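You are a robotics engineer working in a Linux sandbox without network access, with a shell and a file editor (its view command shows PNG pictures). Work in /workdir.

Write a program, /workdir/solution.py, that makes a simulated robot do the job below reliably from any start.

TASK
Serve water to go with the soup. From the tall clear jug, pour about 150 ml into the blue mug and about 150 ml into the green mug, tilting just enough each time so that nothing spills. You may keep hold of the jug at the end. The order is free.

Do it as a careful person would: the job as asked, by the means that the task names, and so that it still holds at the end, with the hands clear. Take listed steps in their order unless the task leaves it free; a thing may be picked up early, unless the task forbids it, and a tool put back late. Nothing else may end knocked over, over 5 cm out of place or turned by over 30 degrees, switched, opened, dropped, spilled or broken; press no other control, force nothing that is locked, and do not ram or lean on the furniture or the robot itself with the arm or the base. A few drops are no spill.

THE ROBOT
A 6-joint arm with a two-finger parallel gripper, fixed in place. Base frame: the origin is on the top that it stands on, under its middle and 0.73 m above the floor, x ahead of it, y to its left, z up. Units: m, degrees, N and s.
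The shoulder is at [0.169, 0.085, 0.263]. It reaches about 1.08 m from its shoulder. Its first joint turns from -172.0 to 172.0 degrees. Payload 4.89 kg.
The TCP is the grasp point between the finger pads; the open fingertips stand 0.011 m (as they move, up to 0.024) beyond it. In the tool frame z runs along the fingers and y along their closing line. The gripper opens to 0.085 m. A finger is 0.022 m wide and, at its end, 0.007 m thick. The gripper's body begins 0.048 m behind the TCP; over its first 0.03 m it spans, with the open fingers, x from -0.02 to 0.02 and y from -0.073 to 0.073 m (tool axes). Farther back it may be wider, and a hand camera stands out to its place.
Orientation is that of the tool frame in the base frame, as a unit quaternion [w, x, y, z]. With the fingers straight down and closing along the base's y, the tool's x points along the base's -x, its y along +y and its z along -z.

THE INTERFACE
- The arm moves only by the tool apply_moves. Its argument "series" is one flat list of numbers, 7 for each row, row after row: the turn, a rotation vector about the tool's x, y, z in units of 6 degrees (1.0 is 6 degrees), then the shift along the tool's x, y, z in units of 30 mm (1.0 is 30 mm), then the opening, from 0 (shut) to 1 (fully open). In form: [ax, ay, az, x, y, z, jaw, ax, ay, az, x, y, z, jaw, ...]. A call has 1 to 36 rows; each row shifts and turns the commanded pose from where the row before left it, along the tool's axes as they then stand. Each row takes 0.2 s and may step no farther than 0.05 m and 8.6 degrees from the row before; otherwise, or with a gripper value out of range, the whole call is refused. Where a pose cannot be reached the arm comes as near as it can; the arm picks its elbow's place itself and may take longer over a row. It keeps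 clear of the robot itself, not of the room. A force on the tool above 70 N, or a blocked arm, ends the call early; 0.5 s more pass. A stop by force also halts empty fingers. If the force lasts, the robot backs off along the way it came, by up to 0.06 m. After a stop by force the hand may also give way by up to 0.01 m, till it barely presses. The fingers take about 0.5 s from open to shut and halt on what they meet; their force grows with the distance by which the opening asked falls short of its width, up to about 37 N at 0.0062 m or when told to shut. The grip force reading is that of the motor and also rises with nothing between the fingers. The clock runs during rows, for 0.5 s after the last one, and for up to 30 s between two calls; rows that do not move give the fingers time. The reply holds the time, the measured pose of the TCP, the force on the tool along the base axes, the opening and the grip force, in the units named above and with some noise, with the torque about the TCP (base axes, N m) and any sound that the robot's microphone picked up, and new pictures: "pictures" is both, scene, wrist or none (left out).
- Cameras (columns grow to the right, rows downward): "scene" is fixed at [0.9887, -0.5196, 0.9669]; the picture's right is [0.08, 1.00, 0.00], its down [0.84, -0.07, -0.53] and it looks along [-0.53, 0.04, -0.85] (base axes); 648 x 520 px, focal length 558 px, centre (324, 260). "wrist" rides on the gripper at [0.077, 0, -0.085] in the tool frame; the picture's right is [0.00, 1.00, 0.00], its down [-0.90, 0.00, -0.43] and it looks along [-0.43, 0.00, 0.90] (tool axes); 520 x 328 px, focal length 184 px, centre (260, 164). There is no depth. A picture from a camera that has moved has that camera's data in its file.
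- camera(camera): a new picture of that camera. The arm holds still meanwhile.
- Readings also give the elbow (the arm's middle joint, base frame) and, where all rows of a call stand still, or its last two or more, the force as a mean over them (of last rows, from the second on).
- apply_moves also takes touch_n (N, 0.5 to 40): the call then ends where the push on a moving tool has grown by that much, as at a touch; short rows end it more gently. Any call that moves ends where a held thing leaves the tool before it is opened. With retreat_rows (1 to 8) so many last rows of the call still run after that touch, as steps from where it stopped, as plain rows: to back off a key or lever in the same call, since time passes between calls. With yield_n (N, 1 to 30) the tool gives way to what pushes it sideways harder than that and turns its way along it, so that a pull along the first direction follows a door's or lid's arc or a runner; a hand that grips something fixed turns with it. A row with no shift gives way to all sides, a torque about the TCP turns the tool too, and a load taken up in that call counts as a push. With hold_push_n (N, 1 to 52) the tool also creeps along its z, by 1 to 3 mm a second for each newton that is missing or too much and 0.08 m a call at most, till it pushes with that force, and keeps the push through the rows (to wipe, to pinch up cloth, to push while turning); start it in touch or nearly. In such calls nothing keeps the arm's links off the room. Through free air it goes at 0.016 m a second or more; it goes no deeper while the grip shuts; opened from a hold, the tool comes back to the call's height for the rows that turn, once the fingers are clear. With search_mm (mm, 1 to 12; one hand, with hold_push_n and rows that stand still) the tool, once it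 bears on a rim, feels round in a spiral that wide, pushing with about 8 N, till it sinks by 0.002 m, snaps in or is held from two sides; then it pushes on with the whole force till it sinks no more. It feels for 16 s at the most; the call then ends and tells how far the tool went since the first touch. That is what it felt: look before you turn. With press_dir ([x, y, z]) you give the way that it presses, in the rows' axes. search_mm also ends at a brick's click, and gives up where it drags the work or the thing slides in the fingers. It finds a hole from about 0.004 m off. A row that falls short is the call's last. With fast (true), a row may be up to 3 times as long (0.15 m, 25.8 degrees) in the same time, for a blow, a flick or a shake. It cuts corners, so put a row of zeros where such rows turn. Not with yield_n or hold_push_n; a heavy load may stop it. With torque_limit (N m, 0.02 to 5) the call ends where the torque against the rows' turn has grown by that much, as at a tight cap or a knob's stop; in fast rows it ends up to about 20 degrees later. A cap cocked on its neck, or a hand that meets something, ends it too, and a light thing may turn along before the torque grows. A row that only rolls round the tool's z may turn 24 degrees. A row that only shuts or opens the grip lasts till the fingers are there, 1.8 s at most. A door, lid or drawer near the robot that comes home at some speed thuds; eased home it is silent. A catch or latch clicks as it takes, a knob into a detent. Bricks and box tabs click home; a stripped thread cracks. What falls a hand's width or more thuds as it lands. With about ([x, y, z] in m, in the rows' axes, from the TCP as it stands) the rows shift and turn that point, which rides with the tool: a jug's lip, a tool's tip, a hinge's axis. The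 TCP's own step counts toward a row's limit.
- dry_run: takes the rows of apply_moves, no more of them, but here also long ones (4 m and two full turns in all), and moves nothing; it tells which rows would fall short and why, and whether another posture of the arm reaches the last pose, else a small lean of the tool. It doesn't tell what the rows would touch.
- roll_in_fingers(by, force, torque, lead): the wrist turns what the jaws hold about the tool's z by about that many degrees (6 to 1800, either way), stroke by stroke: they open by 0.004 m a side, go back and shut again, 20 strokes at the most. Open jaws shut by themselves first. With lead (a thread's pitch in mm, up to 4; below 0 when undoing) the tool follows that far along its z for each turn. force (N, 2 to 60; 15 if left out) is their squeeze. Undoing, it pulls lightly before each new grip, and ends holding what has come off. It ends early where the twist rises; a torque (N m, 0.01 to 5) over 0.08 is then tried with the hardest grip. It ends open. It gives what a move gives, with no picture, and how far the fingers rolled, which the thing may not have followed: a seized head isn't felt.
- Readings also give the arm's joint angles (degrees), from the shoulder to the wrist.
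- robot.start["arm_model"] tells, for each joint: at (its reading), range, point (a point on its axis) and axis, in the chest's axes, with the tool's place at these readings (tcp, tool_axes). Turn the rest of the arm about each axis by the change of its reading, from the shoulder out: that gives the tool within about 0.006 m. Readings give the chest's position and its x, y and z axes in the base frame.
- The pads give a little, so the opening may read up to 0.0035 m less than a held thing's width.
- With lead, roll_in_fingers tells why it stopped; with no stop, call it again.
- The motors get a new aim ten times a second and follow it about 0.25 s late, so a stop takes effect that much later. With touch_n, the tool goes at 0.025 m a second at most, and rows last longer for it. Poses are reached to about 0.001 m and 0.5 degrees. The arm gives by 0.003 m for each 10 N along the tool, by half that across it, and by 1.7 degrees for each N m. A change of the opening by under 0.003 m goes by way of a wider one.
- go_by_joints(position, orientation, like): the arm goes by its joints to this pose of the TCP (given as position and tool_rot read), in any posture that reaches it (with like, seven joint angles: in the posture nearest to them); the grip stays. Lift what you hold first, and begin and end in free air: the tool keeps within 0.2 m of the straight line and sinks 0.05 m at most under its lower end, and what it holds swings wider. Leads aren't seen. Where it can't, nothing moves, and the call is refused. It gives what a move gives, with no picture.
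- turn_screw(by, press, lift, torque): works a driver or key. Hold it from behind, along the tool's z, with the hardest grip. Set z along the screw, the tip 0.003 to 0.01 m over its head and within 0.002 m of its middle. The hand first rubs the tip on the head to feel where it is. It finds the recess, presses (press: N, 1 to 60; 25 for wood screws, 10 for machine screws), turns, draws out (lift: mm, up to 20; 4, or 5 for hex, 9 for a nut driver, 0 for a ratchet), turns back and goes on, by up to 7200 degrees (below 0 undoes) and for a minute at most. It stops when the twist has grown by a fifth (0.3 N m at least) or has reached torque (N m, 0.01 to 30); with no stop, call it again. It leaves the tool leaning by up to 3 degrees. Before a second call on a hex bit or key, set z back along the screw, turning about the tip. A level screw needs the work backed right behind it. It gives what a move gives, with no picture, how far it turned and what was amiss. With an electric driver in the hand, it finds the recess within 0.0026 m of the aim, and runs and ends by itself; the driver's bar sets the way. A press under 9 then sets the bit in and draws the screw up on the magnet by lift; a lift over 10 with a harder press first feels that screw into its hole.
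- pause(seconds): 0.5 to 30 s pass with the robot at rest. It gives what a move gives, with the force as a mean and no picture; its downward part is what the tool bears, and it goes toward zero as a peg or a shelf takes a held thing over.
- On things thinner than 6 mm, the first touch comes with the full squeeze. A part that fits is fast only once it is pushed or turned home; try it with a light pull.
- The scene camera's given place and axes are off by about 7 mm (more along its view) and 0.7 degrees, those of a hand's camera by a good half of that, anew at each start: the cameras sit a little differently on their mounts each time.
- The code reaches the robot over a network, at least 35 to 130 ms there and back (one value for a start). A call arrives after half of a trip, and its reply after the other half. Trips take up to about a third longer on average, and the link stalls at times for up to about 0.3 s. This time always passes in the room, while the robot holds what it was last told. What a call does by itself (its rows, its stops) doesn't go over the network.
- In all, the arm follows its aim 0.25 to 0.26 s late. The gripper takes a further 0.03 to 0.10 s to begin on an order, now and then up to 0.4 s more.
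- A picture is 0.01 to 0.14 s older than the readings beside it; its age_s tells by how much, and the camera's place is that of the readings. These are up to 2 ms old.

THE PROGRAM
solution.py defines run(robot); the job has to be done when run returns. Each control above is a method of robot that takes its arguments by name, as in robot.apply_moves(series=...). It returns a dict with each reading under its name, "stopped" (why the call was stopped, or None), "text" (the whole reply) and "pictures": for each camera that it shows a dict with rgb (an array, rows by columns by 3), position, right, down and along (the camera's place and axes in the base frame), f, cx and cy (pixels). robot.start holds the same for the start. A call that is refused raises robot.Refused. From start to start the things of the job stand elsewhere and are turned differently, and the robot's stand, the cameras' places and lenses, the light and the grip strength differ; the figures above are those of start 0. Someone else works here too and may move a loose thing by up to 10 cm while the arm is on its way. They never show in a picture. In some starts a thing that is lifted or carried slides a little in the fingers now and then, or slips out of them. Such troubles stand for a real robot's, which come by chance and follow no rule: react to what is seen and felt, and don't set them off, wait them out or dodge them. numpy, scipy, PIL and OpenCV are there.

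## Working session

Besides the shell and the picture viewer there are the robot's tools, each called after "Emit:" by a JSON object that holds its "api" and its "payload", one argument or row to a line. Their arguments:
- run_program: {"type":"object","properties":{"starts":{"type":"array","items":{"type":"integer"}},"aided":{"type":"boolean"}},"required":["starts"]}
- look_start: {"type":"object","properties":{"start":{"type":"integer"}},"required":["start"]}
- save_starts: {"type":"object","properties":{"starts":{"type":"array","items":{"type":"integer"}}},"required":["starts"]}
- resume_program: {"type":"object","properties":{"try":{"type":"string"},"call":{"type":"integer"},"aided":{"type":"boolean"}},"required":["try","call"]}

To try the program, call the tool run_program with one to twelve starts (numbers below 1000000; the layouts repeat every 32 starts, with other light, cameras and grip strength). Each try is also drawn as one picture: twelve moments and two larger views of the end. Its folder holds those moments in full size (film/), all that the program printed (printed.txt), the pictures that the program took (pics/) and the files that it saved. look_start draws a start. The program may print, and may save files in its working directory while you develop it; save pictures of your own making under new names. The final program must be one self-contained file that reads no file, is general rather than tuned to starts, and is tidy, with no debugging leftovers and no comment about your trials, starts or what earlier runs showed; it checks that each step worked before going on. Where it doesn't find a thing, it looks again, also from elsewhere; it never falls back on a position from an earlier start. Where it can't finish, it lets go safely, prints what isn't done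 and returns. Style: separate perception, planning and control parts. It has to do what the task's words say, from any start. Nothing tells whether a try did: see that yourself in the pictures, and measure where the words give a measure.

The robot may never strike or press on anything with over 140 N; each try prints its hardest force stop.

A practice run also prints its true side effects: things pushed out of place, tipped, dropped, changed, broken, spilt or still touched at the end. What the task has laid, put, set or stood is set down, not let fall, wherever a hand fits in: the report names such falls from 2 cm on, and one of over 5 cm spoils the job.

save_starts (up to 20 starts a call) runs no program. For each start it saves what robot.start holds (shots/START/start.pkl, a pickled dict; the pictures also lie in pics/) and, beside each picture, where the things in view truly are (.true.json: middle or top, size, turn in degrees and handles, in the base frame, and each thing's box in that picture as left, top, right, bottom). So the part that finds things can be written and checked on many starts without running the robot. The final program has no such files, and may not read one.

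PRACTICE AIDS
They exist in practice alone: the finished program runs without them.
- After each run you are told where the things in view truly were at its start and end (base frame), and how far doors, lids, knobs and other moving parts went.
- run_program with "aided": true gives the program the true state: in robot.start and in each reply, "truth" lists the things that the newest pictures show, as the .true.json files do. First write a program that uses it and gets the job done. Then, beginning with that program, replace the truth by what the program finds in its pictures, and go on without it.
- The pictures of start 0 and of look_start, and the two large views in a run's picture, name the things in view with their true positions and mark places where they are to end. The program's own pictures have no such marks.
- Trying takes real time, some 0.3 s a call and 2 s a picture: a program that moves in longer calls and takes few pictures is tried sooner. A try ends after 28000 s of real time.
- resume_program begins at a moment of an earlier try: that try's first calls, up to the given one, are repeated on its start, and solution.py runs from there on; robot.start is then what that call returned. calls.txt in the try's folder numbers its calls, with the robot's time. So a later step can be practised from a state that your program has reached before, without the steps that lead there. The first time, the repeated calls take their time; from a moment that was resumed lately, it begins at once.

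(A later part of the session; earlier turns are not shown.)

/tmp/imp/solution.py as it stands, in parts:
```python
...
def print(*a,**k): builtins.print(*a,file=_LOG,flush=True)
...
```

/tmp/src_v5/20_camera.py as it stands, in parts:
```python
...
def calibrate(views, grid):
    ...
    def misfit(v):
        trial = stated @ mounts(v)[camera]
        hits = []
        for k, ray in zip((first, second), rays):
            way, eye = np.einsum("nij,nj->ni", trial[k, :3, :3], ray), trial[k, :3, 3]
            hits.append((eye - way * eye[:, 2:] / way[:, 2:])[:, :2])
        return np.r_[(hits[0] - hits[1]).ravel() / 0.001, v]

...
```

```bash
cd /workdir && sed -n 620,1190p solution.py
```

```text
    def size(length):
        return (int(length / grid.cell) | 1,) * 2

    def blurred(image, length):
        return cv2.GaussianBlur(image, (0, 0), length / grid.cell)

    prints = []
    for view in views:
        plan = np.log(blurred(view.sample(view.pattern, grid.points), 0.003) + 10)
        plan = np.clip(plan - blurred(plan, 0.008), -0.06, 0.06)
        plan *= cv2.erode(view.sample(view.open, grid.points), np.ones(size(0.015)))
        prints.append(plan / np.sqrt(cv2.blur(plan * plan, size(0.04)) + 0.008 ** 2))
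    agreed = np.zeros((len(views),) + grid.shape, bool)
    for a, b in itertools.combinations(range(len(views)), 2):
        if np.linalg.norm(views[a].eye - views[b].eye) > 0.12:
            agreed[[a, b]] |= cv2.blur(prints[a] * prints[b], size(0.04)) > 0.62
    disc = cv2.getStructuringElement(cv2.MORPH_ELLIPSE, size(0.022))
    return [cv2.erode(cv2.morphologyEx(cells.astype(np.uint8), cv2.MORPH_CLOSE, disc), disc) for cells in agreed]


def map_table(views, fine, grid, tallest=0.17):
    """The cells known to be table, and layer by layer from the cloth up, those that no camera has seen through."""
    bare = bare_cloth(views, fine)

    def lookup(cells, points):
        return ndimage.map_coordinates(cells, fine.index(points), order=0) > 0

    seen = ndimage.binary_opening(lookup(np.sum(bare, axis=0) // 3, grid.points), iterations=1)
    parts, count = ndimage.label(seen)
    top = parts == 1 + np.argmax(np.bincount(parts.ravel(), minlength=count + 2)[1:])
    table = np.zeros(grid.shape, np.uint8)
    if top.any():
        cv2.fillConvexPoly(table, cv2.convexHull(np.argwhere(top)[:, ::-1].astype(np.int32)), 1)
    unseen = np.ones((round(tallest / grid.cell),) + grid.shape, bool)
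    for layer, z in zip(unseen, itertools.count(0.0, grid.cell)):
        for view, cells in zip(views, bare):
            landing = view.eye + (grid.points + z * Z - view.eye) * view.eye[2] / (view.eye[2] - z)
            layer &= ~lookup(cells, landing)
    return table > 0, unseen


def held_jug_score(view, blur, likely):
    """A function that tells how well the view bears out poses of the jug that lie near the likely one."""
    ridges = blurred_maps(view.ridges, blur)
    outlines = Jug.outlines(place(np.linalg.inv(likely), view.eye[None])[0]) if view.name == "wrist" else []
    edges = blurred_maps(view.edges, blur) if outlines else None

    def score(jugs):
        sight = view.eye - place(jugs, Jug.RIM_Z * Z[None])[:, 0]
        width = view.focal * 2 * Jug.RIM_RADIUS * np.abs(np.sum(sight * jugs[:, :3, 2], -1)) / np.sum(sight ** 2, -1)
        share = np.clip(0.6 + width / 12, 0, 1)         # seen edge on, the rim's halves are one line
        return (share * evidence(view, ridges, jugs, JUG_RIMS[0])
                + sum(evidence(view, edges, jugs, curve) for curve in outlines))

    return score


SLIPS = np.array([      # the tool's usual shifts and turns on the strap, in the jug's axes
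    (-0.001, 0, 0.005, 0, -7.0, 0),                                     # along it
    (0, 0.008, 0, 0, 0, 0),                                             # across it
    (0, 0, 0, 5.0, 0, 3.4),                                             # about the line to the centre of weight
    (0, 0, 0, -1.7, 0, 2.5), (0.0015, 0, 0, 0, 0, 0), (0, 0, 0.003, 0, 0, 0)])      # play


def find_hold(views, reply, grip, last, weight):
    """The tool's pose in the held jug's frame, from the jug's image, the wrist's torque and the way straps slip."""
    tool, torque = tool_pose(reply), np.array(reply["wrist_torque"])
    centre = Jug.centre_of_weight(tilt_of(tool @ np.linalg.inv(last)), weight)
    turned = grip.pose[:3, :3] @ rotation_between(grip.pose, last)
    before = np.linalg.solve(SLIPS.T, np.r_[last[:3, 3] - grip.pose[:3, 3], turned])

    def holds(slips):
        return shift(grip.pose[:3, 3]) @ small_motion(slips @ SLIPS) @ shift(-grip.pose[:3, 3]) @ grip.pose

    def unlikelihood(slips, jugs):
        lever = place(jugs, centre[None])[:, 0] - tool[:3, 3]
        misfits = np.c_[(slips - before)[:, :3], slips[:, 2] / 1.5, slips[:, 3:],
                        (np.cross(lever, -weight * Z) - torque)[:, :2] / 0.03]
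        return 3 * np.log1p(misfits ** 2 / 6).sum(axis=1)

    random = np.random.default_rng(0)
    slips, best = before * (1, 1, 1, 0, 0, 0) + random.normal(0, 1, (9000, 6)), before[None]
    slips[:4000, 0] = random.uniform(-1, 6, 4000)
    for blur, step in ((4, 0.3), (3, 0.25), (2, 0.2), (1.5, 0.12), (1, 0.07), (0.7, 0.04), (0.7, 0.0)):
        jugs, likely = tool @ np.linalg.inv(holds(slips)), tool @ np.linalg.inv(holds(best)[0])
        scores = sum(held_jug_score(view, blur, likely)(jugs) for view in views) / 10 - unlikelihood(slips, jugs)
        best = slips[np.argsort(-scores)[:int(500 * step) + 1]]
        slips = np.vstack([best, best[random.integers(len(best), size=2000)] + random.normal(0, step, (2000, 6))])
    return holds(best)[0]


@dataclass
class World:
    """What has been found on the table."""
    grid: Grid
    table: np.ndarray       # the cells that are table
    clutter: np.ndarray     # for each cell the height of things other than those below
    jug: np.ndarray         # its pose while it stands
    mugs: dict              # colour: the middle of its foot
    handles: dict           # colour: the direction of its handle, where that is known
    tumblers: list
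    lookout: np.ndarray     # where the fixed camera is


@dataclass
class Sighting:
    """What one look has shown of the mugs, as sets of their colours; a hidden mug is in none of them."""
    in_place: set
    moved: set
    doubtful: set           # seen elsewhere, but only in part: its handle may have passed for its wall


def clutter_of(grid, table, unseen, known):
    """The heights of all but the known things (centre, radius), carried on beyond the part of the table in view.

    Things are built up from their feet through what is unseen, and may spread on the way, as bowls and plates do.
    """
    inner = ndimage.binary_erosion(table, iterations=3)
    unknown = np.any((grid.points < ArmModel.PLATE[0] - 0.04) | (grid.points > ArmModel.PLATE[1] + 0.04), axis=-1)
    for centre, radius in known:
        unknown &= np.linalg.norm(grid.points - centre, axis=-1) > radius
    unseen = unseen & unknown
    parts, _ = ndimage.label(ndimage.binary_opening(unseen[0], np.ones((3, 3))) & inner)
    solid = (parts > 0) & (np.bincount(parts.ravel())[parts] * grid.cell ** 2 >= 0.05 ** 2)
    near_feet = ndimage.distance_transform_edt(~solid, sampling=grid.cell) < 0.08
    heights = np.zeros(grid.shape)
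    for layer, top in zip(unseen, itertools.count(grid.cell, grid.cell)):
        solid = layer & near_feet & ndimage.binary_dilation(solid, iterations=3)
        heights[solid] = top
    flat_rims = unknown & ndimage.binary_dilation((heights > 0) & inner, iterations=4)
    heights = np.maximum(heights, 0.025 * flat_rims)
    return heights[tuple(ndimage.distance_transform_edt(~inner, return_distances=False, return_indices=True))]


class Eyes:
    """Turns the robot's replies into views, and keeps the world up to date with them."""
    CLEAR_JUG = 0.19        # scores from which a thing counts as found
    CLEAR_AT_A_GLANCE = 0.33
    CLEAR_MUG = 0.25
    CLEAR_MOVE = 0.33

    def __init__(self, arm):
        self.arm = arm
        self.mounts = {"scene": np.eye(4), "wrist": np.eye(4)}
        self.world = None

    def views(self, *replies):
        views = []
        for reply in replies:
            for name, picture in reply["pictures"].items():
                views.append(View(name, picture, self.mounts[name]))
                if name == "scene":
                    views[-1].hide(np.vstack(self.arm.spheres(joint_readings(reply))))
        return views

    def glance(self, reply):
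        """Roughly where the things of the job stand, from the fixed camera alone."""
        views = [view for view in self.views(reply) if view.name == "scene"]
        eye, sight = views[0].eye, views[0].pose[:3, 2]
        middle = eye - sight * eye[2] / sight[2]
        jug, score = find_jug(views, Grid.around(middle, 0.75, 0.002))
        places = [jug[:3, 3]] if score > self.CLEAR_AT_A_GLANCE else []
        for colour in COLOURS:
            centre, score = find_mug(views, colour, Grid.around(middle, 0.75, 0.01))
            places += [centre] if score > self.CLEAR_MUG else []
        return np.mean(places or [middle], axis=0)

    def map(self, replies, middle):
        """Builds the world from pictures all over the table; returns the names of what isn't found."""
        fine, grid = Grid.around(middle, 0.72, 0.002), Grid.around(middle, 0.72, 0.01)
        self.mounts.update(calibrate(self.views(*replies), fine))
        views = self.views(*replies)
        jug, score = find_jug(views, fine)
        mugs = {colour: find_mug(views, colour, grid) for colour in COLOURS}
        missing = ["the jug"] * int(score < self.CLEAR_JUG)
        missing += [f"the {colour} mug" for colour, (_, score) in mugs.items() if score < self.CLEAR_MUG]
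        if missing:
            return missing
        mugs = {colour: centre_on_rim(views, centre) for colour, (centre, _) in mugs.items()}
        known = [(jug[:3, 3], 0.10), (place(jug, 0.08 * X[None])[0], 0.06)] + [(at, 0.10) for at in mugs.values()]
        tumblers = [centre for centre in find_tumblers(views, fine)
                    if all(np.linalg.norm(centre - other) > 0.07 for other in [jug[:3, 3], *mugs.values()])]
        table, unseen = map_table(views, fine, grid)
        clutter = clutter_of(grid, table, unseen, known + [(centre, 0.075) for centre in tumblers])
        handles = {colour: find_mug_handle(views, colour, centre) for colour, centre in mugs.items()}
        lookout = next(view.eye for view in views if view.name == "scene")
        self.world = World(grid, table, clutter, jug, mugs, handles, tumblers, lookout)
        return []

    def place_jug(self, *replies):
        """Finds the standing jug anew near where it is thought to be; False if it isn't there."""
        jug, score = find_jug(self.views(*replies), Grid.around(self.world.jug[:3, 3], 0.22, 0.002))
        if score > self.CLEAR_JUG:
            self.world = replace(self.world, jug=jug)
        return score > self.CLEAR_JUG

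    def jug_has_moved(self, reply):
        """Whether these pictures show the standing jug elsewhere than it was."""
        views, known = self.views(reply), self.world.jug
        jug, score = find_jug(views, Grid.around(known[:3, 3], 0.2, 0.002))
        if score < max(self.CLEAR_AT_A_GLANCE, rim_score(views, known, JUG_RIMS) + 0.15):
            return False
        if np.linalg.norm(jug[:3, 3] - known[:3, 3]) < 0.008:
            return False
        self.world = replace(self.world, jug=jug)
        return True

    def follow_mugs(self, reply, jug):
        """Tells which mugs these pictures show in their places, and notes the new places of those that have moved."""
        views, sighting = self.views(reply), Sighting(set(), set(), set())
        for colour, known in self.world.mugs.items():
            centre, score = find_mug(views, colour, Grid.around(known, 0.2, 0.01))
            if score < self.CLEAR_MUG:
                continue
            as_before = mug_score(views, colour, known)
            if np.linalg.norm(centre - known) < 0.012 or as_before > max(score - 0.2, self.CLEAR_MUG):
                sighting.in_place.add(colour)
            elif score > as_before + 0.2:
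                if score > self.CLEAR_MOVE and (in_full_view(views, known, jug) or in_full_view(views, centre, jug)):
                    sighting.moved.add(colour)
                    self.world = replace(self.world, mugs={**self.world.mugs, colour: centre_on_rim(views, centre)},
                                         handles={**self.world.handles, colour: None})
                else:
                    sighting.doubtful.add(colour)
        return sighting

    def hold(self, reply, grip, last, weight):
        """How the carried jug now lies in the fingers; the last hold stands unless it has clearly changed."""
        hold = find_hold(self.views(reply), reply, grip, last, weight)
        lips = place(np.linalg.inv([last, hold]), Jug.LIP[None])
        return hold if np.linalg.norm(lips[1] - lips[0]) > 0.005 else last


# ======================================================================================================
# Planning
# ======================================================================================================

HOOK_POINT = np.array([0.105, 0.0, 0.140])      # where the strap is clamped, in the jug's frame
SHOVE_TILT = 8.0                                # the jug stands on the edge of its foot alone
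CARRY_TILT = 54.0                               # it balances on the lower finger
CARRY_HEIGHT = 0.125                            # of its lowest point
TRAVEL_Z = 0.38                                 # the empty hand is clear of everything


@dataclass(frozen=True, eq=False)
class Grip:
    """A way of holding the jug."""
    pose: np.ndarray        # the tool in the jug's frame
    branch: str
    opening: float          # of the fingers on their way in
    gap: float              # between the fingers once they are shut
    side: float = 0.0       # the direction from the jug's axis to the fingers, 0 at the handle


def hook(side):
    """One finger through the loop from this side, the hand level and its camera up: firm enough to pour with."""
    return Grip(frame(HOOK_POINT, side * Y, Z) @ shift(-0.003 * Z), LEVEL, 0.45, 0.015)


def dipped_hook(side, dip, camera):
    """The same from above at a slant, with the camera up or down: it reaches far, and over other things."""
    pose = shift((0.1035, 0, 0.130)) @ turn(X, -side * dip) @ frame(0 * Z, side * Y, camera * Z)
    return Grip(pose @ shift(-0.003 * Z), HANGING, 0.42, 0.015)


def pinch(side, lean):
    """The top of the handle between the pads, with the camera to this side and the hand leaning over the jug."""
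    pose = shift((0.072 + 0.0003 * max(lean, 0), 0, 0.183)) @ turn(Y, -lean) @ frame(0 * Z, -Z, side * X)
    return Grip(pose @ shift(0.006 * Z), HANGING, 0.6, 0.022)


def rim_pinch(side, lean):
    """The wall between the pads on this side of the rim, with the hand leaning along it and its camera up."""
    pose = turn(Z, side) @ shift((0.0465, 0, 0.199)) @ turn(X, lean) @ frame(0 * Z, -Z, np.sign(lean) * Y)
    return Grip(pose, HANGING, 0.42, 0.009, side)


POURING_GRIPS = [hook(side) for side in (-1, 1)]
TURNING_GRIPS = ([pinch(side, lean) for lean in (0, 12, -15, 22, -30, -45) for side in (-1, 1)]
                 + [dipped_hook(side, dip, camera) for dip, camera in ((40, 1), (42, -1), (30, 1)) for side in (-1, 1)])
RIM_GRIPS = [rim_pinch(side, lean) for side in (-125, -90, -55, 55, 90, 125) for lean in (-30, 30, -45, 45)]


def tipped(stand, tilt, skid=0.0, side=0.0):
    """The jug that stood at this pose, tipped onto its front edge, or the edge across from this side of it.
< truncated lines 286-297 >
....., None] * CARRY_HEIGHT * Z) @ tipped(stand, CARRY_TILT, skid)


def shoved(stand, swing, pull, side):
    """The jug, held on this side, after it has been swung round the edge across from there and drawn to the hand."""
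    motion = shift(-Jug.FOOT * X) @ turn(Z, swing) @ shift((Jug.FOOT + np.asarray(pull))[..., None] * X)
    return stand @ turn(Z, side) @ motion @ turn(Z, -side)


def pouring(mug, yaw, tilt):
    """The jug with its lip over the mug; the lip comes down as the jug is tilted."""
    tilt = np.asarray(tilt, float)
    drop = Jug.depth(tilt) + place(turn(Y, -tilt), Jug.LIP[None])[..., 0, 2]
    height = np.maximum(drop + np.interp(tilt, (CARRY_TILT, 64), (CARRY_HEIGHT, 0.068)), Mug.HEIGHT + 0.03)
    return shift(mug) @ turn(Z, yaw) @ shift(0.008 * X + height[..., None] * Z) @ turn(Y, -tilt) @ shift(-Jug.LIP)


def swept(a, b, swing, pivot):
    """Poses from a to b that swing about the vertical while their point pivot goes straight."""
    start, end = place(a, pivot[None])[0], place(b, pivot[None])[0]
    rest = rotation_between(turn(Z, swing) @ a, b)
    t = np.linspace(0, 1, int(max(np.linalg.norm(end - start) / 0.03, abs(swing) / 6)) + 3)
    poses = shift(start + t[:, None] * (end - start))
    poses[:, :3, :3] = ((turn(Z, t * swing) @ a)[:, :3, :3]
                        @ Rotation.from_rotvec(t[:, None] * rest, degrees=True).as_matrix())
    return poses @ shift(-pivot)


def levelled(jugs, hold, point):
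    """The tool's poses for these poses of the jug, which is leaned about this point of it until the hand is level."""
    tools, pivots = jugs @ hold, place(jugs, point[None])[..., 0, :]
    fingers = tools[..., :3, 2]
    about = shift(pivots) @ turn(Z, bearing(fingers))
    return about @ turn(Y, np.degrees(np.arcsin(fingers[..., 2]))) @ np.linalg.inv(about) @ tools


def pouring_tools(mug, yaw, tilt, hold):
    """The level hand's poses that give the jug these tilts over the mug, however it leans in the fingers."""
    def tools(aimed):
        return levelled(pouring(mug, yaw, aimed), hold, Jug.LIP)

    return tools(2 * tilt - tilt_of(tools(tilt) @ np.linalg.inv(hold)))


def prying_torque(hold, volume):
    """The torque (N m) on the fingers when the jug has been poured down to this volume."""
    tilt, weight = Jug.spilling_tilt(volume), Jug.EMPTY_WEIGHT + volume * NEWTONS_PER_ML
    return weight * abs(turn(Y, -tilt)[0, :3] @ (Jug.centre_of_weight(tilt, weight) - hold[:3, 3]))


def survey_poses(arm, direction):
    """Poses from which the hand's camera looks down on a strip of the table that runs out from the robot."""
    out, left = heading(direction), heading(direction + 90)
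    stops = ((0.42, 0.10, 0), (0.62, 0.10, 0), (0.82, 0.08, 15), (0.82, -0.08, 15), (0.62, -0.10, 0), (0.42, -0.10, 0))
    poses = [frame(arm.shoulder * (X + Y) + far * out + aside * left + TRAVEL_Z * Z,
                   np.tan(np.radians(lean)) * out - Z, np.sign(aside) * left) for far, aside, lean in stops]
    return [pose for pose in poses if pose[0, 3] > arm.MAST[0] + 0.16]


def close_looks(arm, centre):
    """Two poses from which the hand's camera looks down at the rim of a jug that stands here."""
    direction = bearing(centre - arm.shoulder)
    poses = []
    for side in (-1, 1):
        leaning = [frame(centre + Jug.HEIGHT * Z, np.tan(np.radians(lean)) * heading(direction) - Z,
                         side * heading(direction + 90)) @ shift((-0.045, 0, -0.13)) for lean in range(0, 50, 5)]
        poses += [pose for pose in leaning if arm.joints(pose, HANGING)[2] > 25][:1]
    return poses


def cylinder_distance(points, x, y, radius, height):
    out, over = np.hypot(points[..., 0] - x, points[..., 1] - y) - radius, points[..., 2] - height
    return np.hypot(np.maximum(out, 0), np.maximum(over, 0)) + np.minimum(np.maximum(out, over), 0)


def distance_between(a, b):
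    """The least distance between two sets of spheres."""
    apart = np.linalg.norm(a[..., :, None, :3] - b[..., None, :, :3], axis=-1)
    return (apart - a[..., :, None, 3] - b[..., None, :, 3]).min(axis=(-1, -2))


def cheapest(costs, count=None):
    """The indices of the lowest finite costs, the lowest first."""
    costs = np.asarray(costs, float)
    order = np.argsort(costs)[:count]
    return order[costs[order] < np.inf]


class Room:
    """What stands where, as distances that spheres (x, y, z, radius) keep from it."""

    def __init__(self, world, arm):
        grid = self.grid = world.grid
        self.cylinders = [(*centre[:2], Tumbler.RADIUS + 0.003, Tumbler.HEIGHT) for centre in world.tumblers]
        for colour, centre in world.mugs.items():
            yaw = world.handles.get(colour)
            handle = (centre, Mug.REACH) if yaw is None else (centre + (Mug.REACH - 0.024) * heading(yaw), 0.026)
            self.cylinders += [(*centre[:2], Mug.RADIUS + 0.002, Mug.HEIGHT), (*handle[0][:2], handle[1], 0.087)]
        self.cylinders.append((*arm.MAST, 2.0))
        levels = np.arange(32) * grid.cell
        solid = ndimage.grey_dilation(world.clutter, size=3)[..., None] > levels + 0.005
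        self.field = ndimage.distance_transform_edt(~solid, sampling=grid.cell) if solid.any() else solid + 1.0
        self.plate = arm.PLATE
        self.inland = ndimage.distance_transform_edt(world.table, sampling=grid.cell)

    def distance(self, spheres):
        """The least distance from the things on the table and the robot's stand, for each set of spheres."""
        points, radii = spheres[..., :3], spheres[..., 3]
        cells = np.concatenate([self.grid.index(points), points[None, ..., 2] / self.grid.cell])
        least = ndimage.map_coordinates(self.field, cells, order=1, mode="nearest") - self.grid.cell / 2
        for cylinder in self.cylinders:
            least = np.minimum(least, cylinder_distance(points, *cylinder))
        outside = np.maximum(self.plate[0] - points, points - self.plate[1])
        least = np.minimum(least, np.linalg.norm(np.maximum(outside, 0), axis=-1))
        return (least - radii).min(axis=-1)

    def from_edge(self, poses):
        """How far the poses' origins lie inside the table's edge."""
        return ndimage.map_coordinates(self.inland, self.grid.index(poses[..., :3, 3]), order=1)


@dataclass(frozen=True, eq=False)
class Lift:
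    """The jug is tipped on its front edge until it balances, and taken up for pouring."""
    grip: Grip
    skid: float


@dataclass(frozen=True, eq=False)
class Shove:
    """The jug is tipped onto the edge of its foot, swung round that edge or drawn back on it, and left standing."""
    grip: Grip
    swing: float
    pull: float


class Planner:
    """Chooses grips, places and headings by a cost that is 0 with room to spare and infinite without room."""
    MARGIN = 0.008
    APPROACH = 0.05
    SKIDS = (0.5, 0.25, 0.75, 0.0, 1.0)     # the best first
    HULL = Jug.hull()

    def __init__(self, arm, world):
        self.arm, self.world, self.room = arm, world, Room(world, arm)
        self.column = chain(arm.shoulder - 0.13 * Z, arm.shoulder, 0.075, 3)
        self._headings = {}

    # ---- costs of paths (..., poses, 4, 4) ----

    def joint_slack(self, q, branch):
        """Degrees that are left to the joints' limits and to the postures in which the arm loses a freedom."""
        to_limits = np.minimum(q - self.arm.limits[:, 0], self.arm.limits[:, 1] - q).min(axis=-1) - 3.0
        if branch == LEVEL:
            bent_wrist = np.minimum(160.0 - np.abs(q[..., 4]), 28.0 - np.abs(q[..., 1] + q[..., 2] - q[..., 3] - 90.0))
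        else:
            bent_wrist = 72.0 - np.abs(q[..., 4] - 90.0)
        return np.nan_to_num(np.min([to_limits, q[..., 2] - 12.0, bent_wrist], axis=0), nan=-1.0)

    def wrist_is_bent(self, tools):
        """Whether the level hand can lean a little here without the wrist's joints swinging far."""
        return np.abs(self.arm.joints(tools, LEVEL)[..., 4]) > 15

    def elbow_is_bent(self, tools):
        """Whether the level hand can lean a little here and stay within reach."""
        return self.arm.joints(tools, LEVEL)[..., 2] > 40

    def clearance(self, q, held=None, stand=None):
        """The room that is left round the arm and the held jug, or with the jug standing at stand."""
        upper, fore, wrist, hand = self.arm.spheres(q)
        limbs = np.concatenate([fore, wrist, hand], axis=-2)
        body = np.concatenate([upper, np.broadcast_to(self.column, upper.shape[:-2] + self.column.shape)], axis=-2)
        rooms = [self.room.distance(limbs), (limbs[..., 2] - limbs[..., 3]).min(axis=-1),
                 distance_between(hand, body), distance_between(wrist, self.column),
                 distance_between(hand[..., 3:, :], fore)]
        if held is not None:
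            jug = carry_spheres(held, self.HULL)
            rooms += [self.room.distance(jug), distance_between(jug[..., ::3, :], np.concatenate([body, fore], -2))]
        if stand is not None:
            local = carry_spheres(np.linalg.inv(stand), limbs)
            body = (cylinder_distance(local, 0, 0, 0.055, Jug.HEIGHT) - local[..., 3]).min(axis=-1)
            rooms.append(2.5 * np.minimum(body, distance_between(local, self.HULL[-5:])))  # its place is well known
        return np.min(rooms, axis=0)

    def cost(self, tools, branch, held=None, stand=None):
        q = self.arm.joints(tools, branch)
        slack = self.joint_slack(q, branch).min(axis=-1)
        usable = (slack > 0) & ~(np.abs(np.diff(q, axis=-2)) > 150).any(axis=(-1, -2))
        room = np.zeros(slack.shape)
        if usable.any():
            extras = [None if x is None else np.broadcast_to(x, tools.shape)[usable] for x in (held, stand)]
            room[usable] = self.clearance(q[usable], *extras).min(axis=-1) - self.MARGIN
        tight = np.maximum(1 - room / 0.025, 0) ** 2 + 0.6 * np.maximum(1 - slack / 18, 0) ** 2
        return np.where(room > 0, tight, np.inf)

    def carry_cost(self, jugs, grip):
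        return self.cost(jugs @ grip.pose, grip.branch, held=jugs)

    # ---- reaching the jug, lifting it and setting it down ----

    def ready_pose(self, stand, grip):
        """Where the open hand waits before it goes in to grip."""
        return stand @ grip.pose @ shift(-self.APPROACH * Z)

    def overhead_pose(self, ready, grip):
        """Where the hand is clear of everything, above the ready pose and well within reach."""
        inward = unit((self.arm.shoulder - ready[..., :3, 3]) * (X + Y))
        wrist = ready[..., :3, 3] - self.arm.hand * ready[..., :3, 2] - self.arm.shoulder
        rise = (TRAVEL_Z - ready[..., 2:3, 3]) * Z
        stretch = np.linalg.norm(wrist + rise, axis=-1, keepdims=True) - (0.77 if grip.branch == LEVEL else 0.87)
        return shift(rise + 1.2 * np.maximum(stretch, 0) * inward) @ ready

    def way_out(self, tool, stand, grip):
        """Where the open hand at this pose backs off to, swinging a little if the arm needs it, and then rises to."""
        depth = (tool - self.ready_pose(stand, grip))[:3, 3] @ tool[:3, 2]
        behind = tool @ shift(-np.clip(depth, 0.0, 0.08) * Z) if tool[2, 3] < 0.27 else tool
        swung = shift(behind[:3, 3]) @ turn(Z, (0, 4, -4, 8, -8, 12, -12)) @ shift(-behind[:3, 3]) @ behind
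        slack = self.joint_slack(self.arm.joints(swung, grip.branch), grip.branch)
        out = swung[np.argmax(slack > 0)]
        return out, self.overhead_pose(out, grip)

    def reach_cost(self, stands, grip):
        """For jugs standing at these poses: the cost of coming down to this grip, or of leaving it."""
        ready = self.ready_pose(stands, grip)
        overhead = self.overhead_pose(ready, grip)
        coming = np.stack([overhead + (ready - overhead) * t for t in (0, 0.5, 0.75)], axis=-3)
        entering = np.stack([overhead, ready, stands @ grip.pose], axis=-3)
        return np.maximum(self.cost(coming, grip.branch, stand=stands[..., None, :, :]),
                          self.cost(entering, grip.branch))

    def lift_cost(self, stands, grip, skid):
        stands = stands[..., None, :, :]
        jugs = np.concatenate([tipped(stands, np.array([0.15, 0.4, 0.7]) * CARRY_TILT, skid),
                               raised(stands, np.array([0, 0.25, 0.5, 1]), skid)], axis=-3)
        return self.carry_cost(jugs, grip)

    def transfers(self, a, b):
        """Ways of the level hand from pose a to pose b."""
        q = self.arm.joints(np.array([a, b]), LEVEL)
        swing = np.diff(q[:, 0] + q[:, 4])[0]
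        return [] if np.isnan(swing) else [swept(a, b, swing, -back * Z) for back in (0.0, 0.12, self.arm.hand)]

    def transfer(self, a, b, hold):
        """The hand's best way from a to b with the jug held (hold: the tool in its frame), and that way's cost."""
        ways = self.transfers(a, b)
        costs = [0.05 * k + self.cost(way, LEVEL, held=way @ np.linalg.inv(hold)) for k, way in enumerate(ways)]
        for k in cheapest(costs, 1):
            crossing = np.abs(self.arm.joints(ways[k], LEVEL)[:, 4]).min() < 8
            return ways[k], costs[k] + 0.4 * crossing + len(ways[k]) / 60
        return None, np.inf

    def set_down(self, tool, grip, hold):
        """A place for the jug, which the hand at this pose carries, best one where it can be taken again; or None."""
        jug, slipped = tool @ np.linalg.inv(hold), replace(grip, pose=hold)
        leaving = replace(grip, pose=hold @ shift((grip.pose - hold)[:3, 3] @ hold[:3, 2] * Z))
        spots = shift(self.world.grid.points[::3, ::3].reshape(-1, 3))
        spots = spots[self.room.from_edge(spots) > 0.11]
        spots = spots[self.room.distance(carry_spheres(spots, chain(0.01 * Z, 0.09 * Z, 0.06, 3))) > 0.03]
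        stands = (spots[:, None] @ turn(Z, np.arange(0.0, 360.0, 15.0))).reshape(-1, 4, 4)
        effort = (np.linalg.norm((stands[:, :3, 3] - jug[:3, 3])[:, :2], axis=1) / 0.8
                  + np.abs(wrap(bearing(stands[:, :3, 1]) - bearing(jug[:3, 1]))) / 250)
        options = []
        for chunk in np.array_split(np.argsort(effort), len(effort) // 400 + 1):
            if options and effort[chunk[0]] > min(total for total, _ in options):
                break
            costs = 2 * self.lift_cost(stands[chunk], slipped, 0.0)
            for hand, most in ((leaving, np.inf), (grip, 4.0)):
                costs[costs < np.inf] += np.minimum(self.reach_cost(stands[chunk[costs < np.inf]], hand), most)
            costs += np.where(self.wrist_is_bent(stands[chunk] @ hold), 0, np.inf)
            costs += np.where(self.elbow_is_bent(self.ready_pose(stands[chunk], leaving)), 0, 2.0)
            for k in cheapest(costs + effort[chunk], 3):
                way_cost = self.transfer(tool, levelled(raised(stands[chunk[k]], 1.0), hold, HOOK_POINT), hold)[1]
                options.append((costs[k] + effort[chunk[k]] + way_cost / 2, stands[chunk[k]]))
        return next((options[k][1] for k in cheapest([total for total, _ in options], 1)), None)
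```

```bash
cd /workdir && sed -n 1190,1760p solution.py
```

```text
    # ---- pouring ----

    def level_arm(self, tools):
        return np.concatenate(self.arm.spheres(self.arm.joints(tools, LEVEL)), axis=-2)

    def off_sight_line(self, spheres, colour):
        """How far the spheres keep from the fixed camera's line of sight to this mug."""
        return distance_between(spheres, chain(self.world.mugs[colour] + 0.05 * Z, self.world.lookout, 0.03, 30))

    def headings(self, colour, hold):
        """The jug's headings from which this mug can be served, and their costs."""
        key = colour, hold.tobytes()
        if key not in self._headings:
            mug, yaws = self.world.mugs[colour], np.arange(0.0, 360.0, 10.0)
            tools = pouring_tools(mug, yaws[:, None], np.array([CARRY_TILT, 59, 64, 72, 82, 92]), hold)
            costs = self.cost(tools, LEVEL, held=tools @ np.linalg.inv(hold))
            usable = (costs < np.inf) & self.wrist_is_bent(tools[:, 2])
            hidden = self.off_sight_line(self.level_arm(tools[usable][:, (0, 3)]), colour) < 0
            self._headings[key] = yaws[usable], 2 * costs[usable] + hidden @ (0.6, 0.3)
        return self._headings[key]

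    def heading_for(self, colour, tool, hold):
        """The heading for pouring into this mug, with the hand now at this pose, and its cost."""
        yaws, costs = self.headings(colour, hold)
        now = bearing((tool @ np.linalg.inv(hold))[:3, 1]) - 90
        best = None, np.inf
        for k in cheapest(costs + np.abs(wrap(yaws - now)) / 200, 10):
            if costs[k] < best[1]:
                over = pouring_tools(self.world.mugs[colour], yaws[k], CARRY_TILT, hold)
                best = min(best, (yaws[k], costs[k] + self.transfer(tool, over, hold)[1]), key=lambda rated: rated[1])
        return best

    def first_mug(self, colours, tool, hold):
        return min(colours, key=lambda colour: self.heading_for(colour, tool, hold)[1])

    def serving_cost(self, grip, colours):
        """What the harder of these mugs costs with this grip."""
        return max(self.headings(colour, grip.pose)[1].min(initial=np.inf) for colour in colours)

    def stand_offs(self, colour, tool, hold):
        """The poses nearest to this one at which the fixed camera gets an ever wider view past the arm at the mug."""
        far, way, swing = np.mgrid[0.06:0.5:0.06, 0:360:30, -90:91:30].reshape(3, -1)
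        poses = shift(tool[:3, 3] + far[:, None] * heading(way)) @ turn(Z, swing) @ shift(-tool[:3, 3]) @ tool
        jugs = poses @ np.linalg.inv(hold)
        costs = far + np.abs(swing) / 400 + 0.1 * self.cost(poses[:, None], LEVEL, held=jugs[:, None])
        free = self.off_sight_line(np.concatenate([self.level_arm(poses), carry_spheres(jugs, self.HULL)], -2), colour)
        for width in (0.02, 0.06, 0.11):
            for k in cheapest(np.where(free > width, costs, np.inf), 40):
                costs[k] = np.inf
                if self.transfer(tool, poses[k], hold)[0] is not None:
                    yield poses[k]
                    break

    # ---- what to do with the standing jug ----

    def lifts(self, stands, colours):
        """For each standing pose: the cost of the best lift, and that lift."""
        lifts = [Lift(grip, skid) for grip in POURING_GRIPS for skid in self.SKIDS]
        reach = {grip: self.reach_cost(stands, grip) for grip in POURING_GRIPS}
        costs = np.full((len(lifts), len(stands)), np.inf)
        for k, lift in enumerate(lifts):
            extra = 0.05 * self.SKIDS.index(lift.skid) + 0.6 * self.serving_cost(lift.grip, colours)
            ok = 2 * reach[lift.grip] + extra < costs.min(axis=0)
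            worst = np.maximum(reach[lift.grip][ok], self.lift_cost(stands[ok], lift.grip, lift.skid))
            costs[k, ok] = 2 * worst + extra
        return costs.min(axis=0), [lifts[k] for k in costs.argmin(axis=0)]

    def shoves(self, stand, grips):
        """The shoves that the jug at this pose can be given, each with the best of these grips: (cost, shove)."""
        legs = [np.linspace((0, 0), end, n) for end, n in (((200, 0), 21), ((-200, 0), 21), ((0, 0.16), 9))]
        safe_from_edge = min(0.085, self.room.from_edge(stand[None])[0] - 0.003)
        found = []
        for rank, grip in enumerate(grips):
            first = self.reach_cost(stand, grip)
            for leg in legs if first < np.inf else []:
                goals = shoved(stand, *leg.T, grip.side)
                jugs = tipped(goals[:, None], np.array([0, SHOVE_TILT]), side=grip.side)
                roll = self.arm.joints(jugs[:, 1] @ grip.pose, grip.branch)[:, 5]
                barred = (np.abs(np.diff(roll, prepend=roll[0])) > 150) | (self.room.from_edge(goals) < safe_from_edge)
                costs = np.maximum.accumulate(np.where(barred, np.inf, np.maximum(first, self.carry_cost(jugs, grip))))
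                ok = costs < np.inf
                costs[ok] = np.maximum(costs[ok], self.reach_cost(goals[ok], grip))
                costs += 0.6 + 0.015 * rank + np.abs(leg) @ (1 / 400, 3.0)
                found += [(costs[k], Shove(grip, *leg[k])) for k in cheapest(costs) if k]
        dearest_first = sorted(found, key=lambda rated: -rated[0])
        return list({(shove.grip.side, shove.swing, shove.pull): (cost, shove)
                     for cost, shove in dearest_first}.values())

    def search(self, colours, grips):
        """A Lift, or the first of the Shoves with these grips that lead to one, or None."""
        (least,), (step,) = self.lifts(self.world.jug[None], colours)
        fringe, tried = [(0.0, self.world.jug, None)], []
        while fringe and len(tried) < (6 if least < np.inf else 60):
            spent, stand, first = fringe.pop(int(np.argmin([node[0] for node in fringe])))
            outline = place(stand, np.array([-Jug.FOOT * X, 0.03 * X]))
            if spent + 0.6 >= least or any(np.abs(outline - other).max() < 0.03 for other in tried):
                continue
            tried.append(outline)
            nodes = [(spent + cost, shoved(stand, shove.swing, shove.pull, shove.grip.side), first or shove)
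                     for cost, shove in self.shoves(stand, grips)]
            rests = self.lifts(np.reshape([node[1] for node in nodes], (-1, 4, 4)), colours)[0]
            for (cost, _, shove), rest in zip(nodes, rests):
                if cost + rest < least:
                    least, step = cost + rest, shove
            fringe += nodes
        return step if least < np.inf else None

    def next_step(self, colours):
        """What to do next with the standing jug, or None.

        Its rim is touched only where the handle won't do, and it is taken for one mug only where no grip serves both.
        """
        for mugs in itertools.chain(*(itertools.combinations(colours, n) for n in range(len(colours), 0, -1))):
            if any(self.serving_cost(grip, mugs) < np.inf for grip in POURING_GRIPS):
                step = self.search(mugs, TURNING_GRIPS) or self.search(mugs, TURNING_GRIPS + RIM_GRIPS)
                if step:
                    return step
        return None


# ======================================================================================================
# Control
# ======================================================================================================

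class Trouble(Exception):
    """A step has not worked; the job can go on from a safe state."""


class Arm:
    """The robot's controls, in poses of the tool."""
    ROWS = 36

    def __init__(self, robot):
        self.robot, self.reply = robot, robot.start
        self.model = ArmModel(robot.start)
        self.aim, self.jaw = self.pose, 1.0

    @property
    def pose(self):
        return tool_pose(self.reply)

    @property
    def gap(self):
        return self.reply["finger_gap"]

    @property
    def force(self):
        return np.array(self.reply.get("mean force", self.reply["contact_force"]))

    @property
    def squeeze(self):
        return self.reply["finger_force"]

    def send(self, poses, **options):
        """One call with a row for each pose; False if it was stopped or fell short."""
        series = []
        for pose in poses:
            step = self.aim[:3, :3].T @ (pose[:3, 3] - self.aim[:3, 3])
            series += [*rotation_between(self.aim, pose) / 6.0, *step / 0.03, self.jaw]
            self.aim = pose
        self.reply = self.robot.apply_moves(series=[float(x) for x in series], **options)
        arrived = (not self.reply["stopped"] and np.linalg.norm(self.pose[:3, 3] - self.aim[:3, 3]) < 0.012
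                   and np.linalg.norm(rotation_between(self.pose, self.aim)) < 4.0)
        if not arrived:
            self.aim = self.pose
        return arrived

    def glide(self, poses, speed=0.09, spin=20.0, check=None, **options):
        """Goes through the poses in stretches that start and end slowly, at these speeds (a second) at most."""
        poses = np.concatenate([[self.aim], np.reshape(poses, (-1, 4, 4))])
        rows = [max(np.linalg.norm(b[:3, 3] - a[:3, 3]) / speed, np.linalg.norm(rotation_between(a, b)) / spin, 1e-4)
                / 0.2 * np.pi / 2 for a, b in zip(poses, poses[1:])]
        marks = np.r_[0, np.cumsum(rows)]
        ends = np.linspace(0, marks[-1], int(marks[-1] / (self.ROWS - 2)) + 2)
        for start, end in zip(ends, ends[1:]):
            arrived = self.send(along(poses, marks, start + (end - start) * ease(int(end - start) + 2)), **options)
            if check:
                check()
            if not arrived:
                raise Trouble(f"the hand was held up ({self.reply['stopped'] or 'it fell short'})")

    def feel(self, goal, push, step=0.005):
        """Goes straight to the goal, slowly; False if it touched something on the way."""
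        start = self.aim
        count = int(max(np.linalg.norm(goal[:3, 3] - start[:3, 3]) / step,
                        np.linalg.norm(rotation_between(start, goal)) / 3.0)) + 1
        poses = along([start, goal], (0, count), np.arange(1, count + 1))
        return all(self.send(poses[k:k + self.ROWS], touch_n=push) for k in range(0, count, self.ROWS))

    def jump(self, goal, branch):
        """Goes by the joints from one high pose to another."""
        like = self.model.joints(goal, branch)
        try:
            self.reply = self.robot.go_by_joints(
                position=goal[:3, 3].tolist(), like=np.insert(like, 2, 0.0).tolist(),
                orientation=np.roll(Rotation.from_matrix(goal[:3, :3]).as_quat(), 1).tolist())
        except self.robot.Refused as refusal:
            raise Trouble(f"the arm can't go there ({refusal})") from None
        self.aim = self.pose
        if self.reply["stopped"] or np.abs(joint_readings(self.reply) - like).max() > 12:
            raise Trouble("the arm has not reached the posture")

    def set_jaw(self, opening, rows=2):
        self.jaw = opening
        self.send([self.aim] * rows)

    def look(self, pictures="both", seconds=0.4):
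        self.send([self.aim] * round(seconds / 0.2), pictures=pictures)
        return self.reply

    def load(self, seconds):
        """The mean weight (N) on the hand over this time."""
        self.reply = self.robot.pause(seconds=seconds)
        return -self.force[2]


# ======================================================================================================
# The job
# ======================================================================================================

class GiveUp(Exception):
    """The job can't be finished."""


class Job:
    TOLERANCE = 18.0        # ml; a mug that lacks less would be overfilled by the smallest top-up
    WEIGHING = 20.0         # s
    RUN_ON = 12.0           # ml; the tilting stops this far short of the portion, as the water runs on
    LEVER = 0.0225          # the torque that the fingers bear for each newton of their squeeze
    SURVEYS = ((13, -13), (30, 10, -10, -30))       # directions of the strips of table that are looked at

    def __init__(self, robot):
        self.arm = Arm(robot)
        self.eyes = Eyes(self.arm.model)
        self.served = dict.fromkeys(COLOURS, 0.0)
        self.grip = None        # while the hand is down at the jug
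        self.hold = None        # the tool in the jug's frame, while the fingers are shut on it
        self.aloft = False      # the jug is off the table
        self.weight = None      # the jug's: the mean of the weighings since water last left it
        self.weighings = []
        self.last_filled = None
        self.fresh_squeeze = None
        self.new_grips_left = 4
        self.map_is_stale = False
        self.doubts = set()
        self._planner = None

    @property
    def world(self):
        return self.eyes.world

    @property
    def planner(self):
        if self._planner is None or self._planner.world is not self.world:
            self._planner = Planner(self.arm.model, self.world)
        return self._planner

    @property
    def unserved(self):
        return [colour for colour in COLOURS if self.served[colour] < PORTION - self.TOLERANCE]

    @property
    def held_jug(self):
        return self.arm.aim @ np.linalg.inv(self.hold)

    def serve(self):
        self.survey()
        for _ in range(16):
            step = self.choose_step()
            try:
                self.take(step.grip)
                if isinstance(step, Shove):
                    self.shove(step)
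                else:
                    self.lift(step)
                    while self.unserved:
                        self.fill(self.planner.first_mug(self.unserved, self.arm.aim, self.hold))
            except Trouble as trouble:
                print(f"Starting again, as {trouble}.")
            self.let_go()
            if not self.unserved:
                return
            self.look_again()
        raise GiveUp("too many steps have failed")

    def choose_step(self):
        step = self.planner.next_step(self.unserved)
        if step is None:
            self.survey(self.SURVEYS[1:])
            step = self.planner.next_step(self.unserved)
        if step is None:
            raise GiveUp("there is no room to take the jug")
        return step

    # ---- looking ----

    def look_from(self, poses):
        replies = []
        for pose in poses:
            try:
                self.arm.jump(pose, HANGING)
            except Trouble:
                continue
            replies.append(self.arm.look("wrist"))
        return replies

    def survey(self, surveys=SURVEYS):
        """Maps the table, from more and more sides until all is found, and looks closely at the jug."""
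        middle = self.eyes.glance(self.arm.look("scene"))
        for aside in surveys:
            poses = [pose for angle in aside
                     for pose in survey_poses(self.arm.model, bearing(middle - self.arm.model.shoulder) + angle)]
            missing = self.eyes.map(self.look_from(poses) + [self.arm.look("scene")], middle)
            if not missing and self.look_closely():
                self.map_is_stale = False
                return
        raise GiveUp(f"{' and '.join(missing) or 'the jug'} can't be found")

    def look_closely(self):
        """Places the jug exactly, following it if it turns out to stand elsewhere; False if it isn't seen."""
        for _ in range(3):
            before = self.world.jug[:3, 3]
            replies = self.look_from(close_looks(self.arm.model, before)) + [self.arm.look("scene")]
            self.eyes.follow_mugs(replies[-1], self.world.jug)
            if not self.eyes.place_jug(*replies):
                return False
            if np.linalg.norm(self.world.jug[:3, 3] - before) < 0.04:
                break
        return True

    def look_again(self):
        if self.map_is_stale or not self.look_closely():
            self.survey()

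    def doubt(self, reason):
        """Breaks off for a new survey, unless one has already been made for the same reason."""
        if reason not in self.doubts:
            self.doubts.add(reason)
            self.map_is_stale = True
            raise Trouble(reason)

    # ---- handling the jug ----

    def take(self, grip):
        """Comes down to the jug, making sure that nothing has been moved meanwhile, and shuts on it."""
        arm, stand = self.arm, self.world.jug
        ready = self.planner.ready_pose(stand, grip)
        overhead = self.planner.overhead_pose(ready, grip)
        arm.jump(overhead, grip.branch)
        arm.jaw = grip.opening
        arm.glide(along([overhead, ready], (0, 1), 0.3))
        self.grip = grip
        for goal in (ready, stand @ grip.pose):
            reply = arm.look()
            if self.eyes.jug_has_moved(reply):
                raise Trouble("the jug has been moved")
            mugs = self.eyes.follow_mugs(reply, stand)
            for colour in mugs.moved | mugs.doubtful:
                self.doubt(f"the {colour} mug seems to have been moved")
            if mugs.moved:
                raise Trouble("a mug has been moved")
            if not arm.feel(goal, push=5.0):
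                raise Trouble("the hand has touched something on its way to the jug")
        arm.set_jaw(grip.opening - 0.2, 1)
        arm.set_jaw(0.0, 5)
        if abs(arm.gap - grip.gap) > 0.005 or np.linalg.norm(arm.force) > 12:
            raise Trouble("the fingers have not shut on the jug as they should")
        self.hold, self.fresh_squeeze = grip.pose, arm.squeeze

    def check_grip(self):
        if self.arm.gap < self.grip.gap / 3:
            self.hold, self.aloft = None, False
            raise Trouble("the jug has slipped out of the fingers")

    def move_jug(self, jugs, **pace):
        self.arm.glide(jugs @ self.hold, check=self.check_grip, **pace)

    def shove(self, step):
        stand, side = self.world.jug, step.grip.side
        self.move_jug(tipped(stand, np.linspace(0, SHOVE_TILT, 3), side=side), speed=0.03)
        stretches = int(max(abs(step.swing) / 25, step.pull / 0.05)) + 1
        for shares in np.linspace(np.arange(stretches), np.arange(stretches) + 1, 6).T / stretches:
            stands = shoved(stand, shares * step.swing, shares * step.pull, side)
            self.move_jug(tipped(stands, SHOVE_TILT, side=side), speed=0.04)
            self.eyes.world = replace(self.world, jug=stands[-1])
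            if np.linalg.norm(self.arm.force) > 22:
                raise Trouble("the jug has met something")

    def lift(self, step):
        """Tips the jug to its balance, taking the weight off its edge so that this doesn't jam, and raises it."""
        stand = self.world.jug
        for tilts in np.linspace((0, 1, 2), (1, 2, 3), 5).T * CARRY_TILT / 3:
            relief = np.interp(tilts, (30, CARRY_TILT), (0, 0.006))
            self.move_jug(shift(relief[:, None] * Z) @ tipped(stand, tilts, step.skid), speed=0.04, spin=9.0)
        self.aloft = True
        self.move_jug(raised(stand, 1.0, step.skid), speed=0.06)
        if self.arm.load(1.0) < Jug.EMPTY_WEIGHT:
            raise Trouble("the hand doesn't bear the jug's weight")
        self.look_at_hold()

    def look_at_hold(self, seconds=0.4):
        """Finds how the jug now lies in the fingers; returns what is seen of the mugs."""
        reply = self.arm.look(seconds=seconds)
        self.check_grip()
        self.hold = self.eyes.hold(reply, self.grip, self.hold, -self.arm.force[2])
        return self.eyes.follow_mugs(reply, self.held_jug)

    def carry_to(self, tool):
        way, _ = self.planner.transfer(self.arm.aim, tool, self.hold)
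        if way is None:
            raise Trouble("there is no room to carry the jug there")
        self.arm.glide(way, check=self.check_grip)

    def set_down(self):
        """Lowers the tilted jug at a free place until its front edge bears."""
        arm = self.arm
        self.look_at_hold()
        for _ in range(3):
            stand = self.planner.set_down(arm.aim, self.grip, self.hold)
            if stand is None:
                raise GiveUp("there is no place to set the jug down")
            self.carry_to(levelled(raised(stand, 1.0), self.hold, HOOK_POINT))
            if not self.look_at_hold().moved:
                break
        self.move_jug(raised(stand, (1.0, 0.3)), speed=0.05, spin=9.0)
        self.look_at_hold()
        self.move_jug(raised(stand, 0.2), speed=0.03, spin=9.0)
        if arm.feel(raised(stand, -0.2) @ self.hold, push=4.0, step=0.0015):
            raise GiveUp("the jug doesn't meet the table")
        self.aloft = False
        self.eyes.world = replace(self.world, jug=stand)

    def stand_up(self):
        """Rolls the jug back from the edge of its foot until the table bears all of it."""
        arm, jug, side = self.arm, self.held_jug, self.grip.side
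        tilt = tilt_of(jug)
        stand = jug @ np.linalg.inv(tipped(np.eye(4), tilt, side=side))
        stops = np.linspace(tilt, 0, int(tilt / 7) + 2)
        for start, end in zip(stops, stops[1:]):
            self.move_jug(tipped(stand, np.linspace(start, end, 4), side=side), speed=0.04, spin=9.0)
            load = arm.load(0.5)
            if end > 0 and load < 2.0:
                stand = shift(0.00015 * (3.0 - load) * Z) @ stand
        for _ in range(6):
            if abs(load) < 2.0:
                break
            arm.glide(shift(-np.clip(0.0003 * load, -0.002, 0.002) * Z) @ arm.aim)
            load = arm.load(0.5)
        self.eyes.world = replace(self.world, jug=standing(*stand[:2, 3], bearing(stand[:3, 0])))

    def let_go(self):
        """From whatever state: stands the jug up, opens the fingers and takes the hand up out of the way."""
        arm, grip = self.arm, self.grip
        if grip is None:
            return
        for step, needed in ((self.set_down, lambda: self.aloft), (self.stand_up, lambda: self.hold is not None)):
            try:
                if needed():
                    step()
            except Trouble as trouble:
                if self.aloft:
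                    raise GiveUp(str(trouble)) from None
                print(f"Letting go early, as {trouble}.")
        if arm.gap > grip.gap / 3 and arm.jaw < grip.opening:
            for opening in (grip.gap / 0.085 + 0.05, grip.opening - 0.08):
                arm.set_jaw(opening, 3)
        self.hold = self.grip = None
        out, overhead = self.planner.way_out(arm.aim, self.world.jug, grip)
        arm.glide(out, speed=0.05)
        arm.glide(overhead)

    # ---- pouring ----

    def weigh(self):
        """Weighs the jug and puts what it has lost down to the mug that was last poured into."""
        self.weighings.append(self.arm.load(self.WEIGHING))
        before, self.weight = self.weight, np.mean(self.weighings)
        if self.last_filled:
            self.served[self.last_filled] += (before - self.weight) / NEWTONS_PER_ML

    def pour_to(self, mug, yaw, tilt, spin=9.0):
        """Tilts the jug about its lip over the mug."""
        tools = pouring_tools(mug, yaw, np.linspace(tilt_of(self.held_jug), tilt, 6)[1:], self.hold)
        self.arm.glide(tools, speed=0.06, spin=spin, check=self.check_grip)

    def check_firmness(self, volume):
        """Asks for a new grip if this one has become too weak to pour the jug down to this volume."""
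        needed = prying_torque(self.hold, volume) / self.arm.squeeze
        at_first = prying_torque(self.grip.pose, volume) / self.fresh_squeeze
        if self.new_grips_left and needed > max(self.LEVER, 1.15 * at_first):
            self.new_grips_left -= 1
            raise Trouble("the handle has slid too far in the fingers")

    def mug_is_in_place(self, colour):
        """Looks at the mug, from beside it if it is hidden here; False if a mug has been moved."""
        over, mugs = self.arm.aim, self.look_at_hold()
        if mugs.moved or colour in mugs.in_place:
            return not mugs.moved
        for pose in self.planner.stand_offs(colour, over, self.hold):
            self.carry_to(pose)
            mugs = self.look_at_hold()
            if mugs.moved:
                return False
            self.carry_to(over)
            if colour in mugs.in_place:
                break
        else:
            self.doubt(f"the {colour} mug is not to be seen")
        return not self.look_at_hold().moved

    def come_over(self, colour):
        """Brings the lip over the mug, weighs the jug and looks at the mug; returns the jug's heading."""
        for _ in range(4):
            yaw, _ = self.planner.heading_for(colour, self.arm.aim, self.hold)
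            if yaw is None:
                raise Trouble(f"there is no room to bring the jug to the {colour} mug")
            self.carry_to(pouring_tools(self.world.mugs[colour], yaw, CARRY_TILT, self.hold))
            self.weigh()
            if self.mug_is_in_place(colour):
                return yaw
        raise Trouble(f"the {colour} mug doesn't stay in its place")

    def trickle(self, colour, yaw):
        """Tilts the jug a little at a time until the mug's portion has left it."""
        mug, wanted, volume = self.world.mugs[colour], PORTION - self.served[colour], Jug.volume(self.weight)
        poured, step = 0.0, 0.0
        self.pour_to(mug, yaw, Jug.spilling_tilt(volume) - 4.5)
        for _ in range(40):
            if self.look_at_hold(0.4 if not step else 2.4 if wanted - poured > 70 else 7.0).moved:
                raise Trouble("a mug has been moved")
            poured = volume - Jug.volume(-self.arm.force[2]) if step else 0.0
            if poured > max(wanted - self.RUN_ON, 16.0):
                return
            if abs(rotation_between(self.grip.pose, self.hold)[2]) > 16:
                raise Trouble("the jug is swinging back in the fingers")
            step = np.clip(0.55 * (wanted - poured) / Jug.ML_PER_DEGREE, 0.25, 1.3)
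            tilt = max(tilt_of(self.held_jug) + step, Jug.spilling_tilt(volume - poured) - 2.5)
            if tilt > 92.0:
                break
            self.pour_to(mug, yaw, tilt, spin=2.0)
        raise GiveUp("the jug gives no more water")

    def fill(self, colour):
        """Pours once into the mug and weighs what it has had; the caller tops it up if that is too little."""
        yaw = self.come_over(colour)
        if colour not in self.unserved:
            return
        self.check_firmness(Jug.volume(self.weight) - (PORTION - self.served[colour]))
        mug, self.last_filled, self.weighings = self.world.mugs[colour], colour, []
        try:
            self.trickle(colour, yaw)
        finally:
            if self.hold is not None:
                self.pour_to(mug, yaw, CARRY_TILT)
                self.weigh()
        self.look_at_hold()


def run(robot):
    job = Job(robot)
    try:
        job.serve()
    except (GiveUp, Trouble, robot.Refused) as reason:
        print(f"Stopping, as {reason}.")
        try:
            job.let_go()
        except (GiveUp, Trouble, robot.Refused) as reason:
            print(f"The jug could not be put down and left, as {reason}.")
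    for colour, amount in job.served.items():
        print(f"The {colour} mug has had {amount:.0f} ml" + (": not done." if colour in job.unserved else "."))
```

```bash
cd /workdir && sed -i 's/trial = stated @ mounts(v)\[camera\]/eyes = stated @ mounts(v)[camera]/; s/trial\[k, :3, :3\], ray), trial\[k, :3, 3\]/eyes[k, :3, :3], ray), eyes[k, :3, 3]/' src/20_camera.py && cat dev/make.sh && tail -c 200 src/10_geometry.py | cat -A | tail -6; head -c 200 src/20_camera.py | cat -A | head -5
```

```text
cd /workdir; cat src/*.py > solution.py
if [ "$1" != final ]; then echo "TRUE_HOLD=${1:-False}" >> solution.py; cat dev/tail.py >> solution.py; fi
python -c "import ast;ast.parse(open('solution.py').read())"
def tool_pose(reply):$
    pose = shift(reply["position"])$
    pose[:3, :3] = Rotation.from_quat(np.roll(reply["tool_rot"], -1)).as_matrix()$
    return pose$
$
$
$
$
# ======================================================================================================$
# Perception$
# ==============================================================================
```

```bash
cd /workdir && sed -i '1,2{/^$/d}' src/20_camera.py && bash dev/make.sh final && diff /tmp/final_v6.py solution.py; cp solution.py /tmp/final_v6.py; md5sum solution.py; python - <<'E'
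import re
s=open('solution.py').read()
print(len(re.findall(r'\n{4,}',s)))
E
```

```text
285,286d284
< 
< 
453c451
<         trial = stated @ mounts(v)[camera]
---
>         eyes = stated @ mounts(v)[camera]
456c454
<             way, eye = np.einsum("nij,nj->ni", trial[k, :3, :3], ray), trial[k, :3, 3]
---
>             way, eye = np.einsum("nij,nj->ni", eyes[k, :3, :3], ray), eyes[k, :3, 3]
3f4d7cbf4ff20edbda190fd9395cbd04  solution.py
0
```

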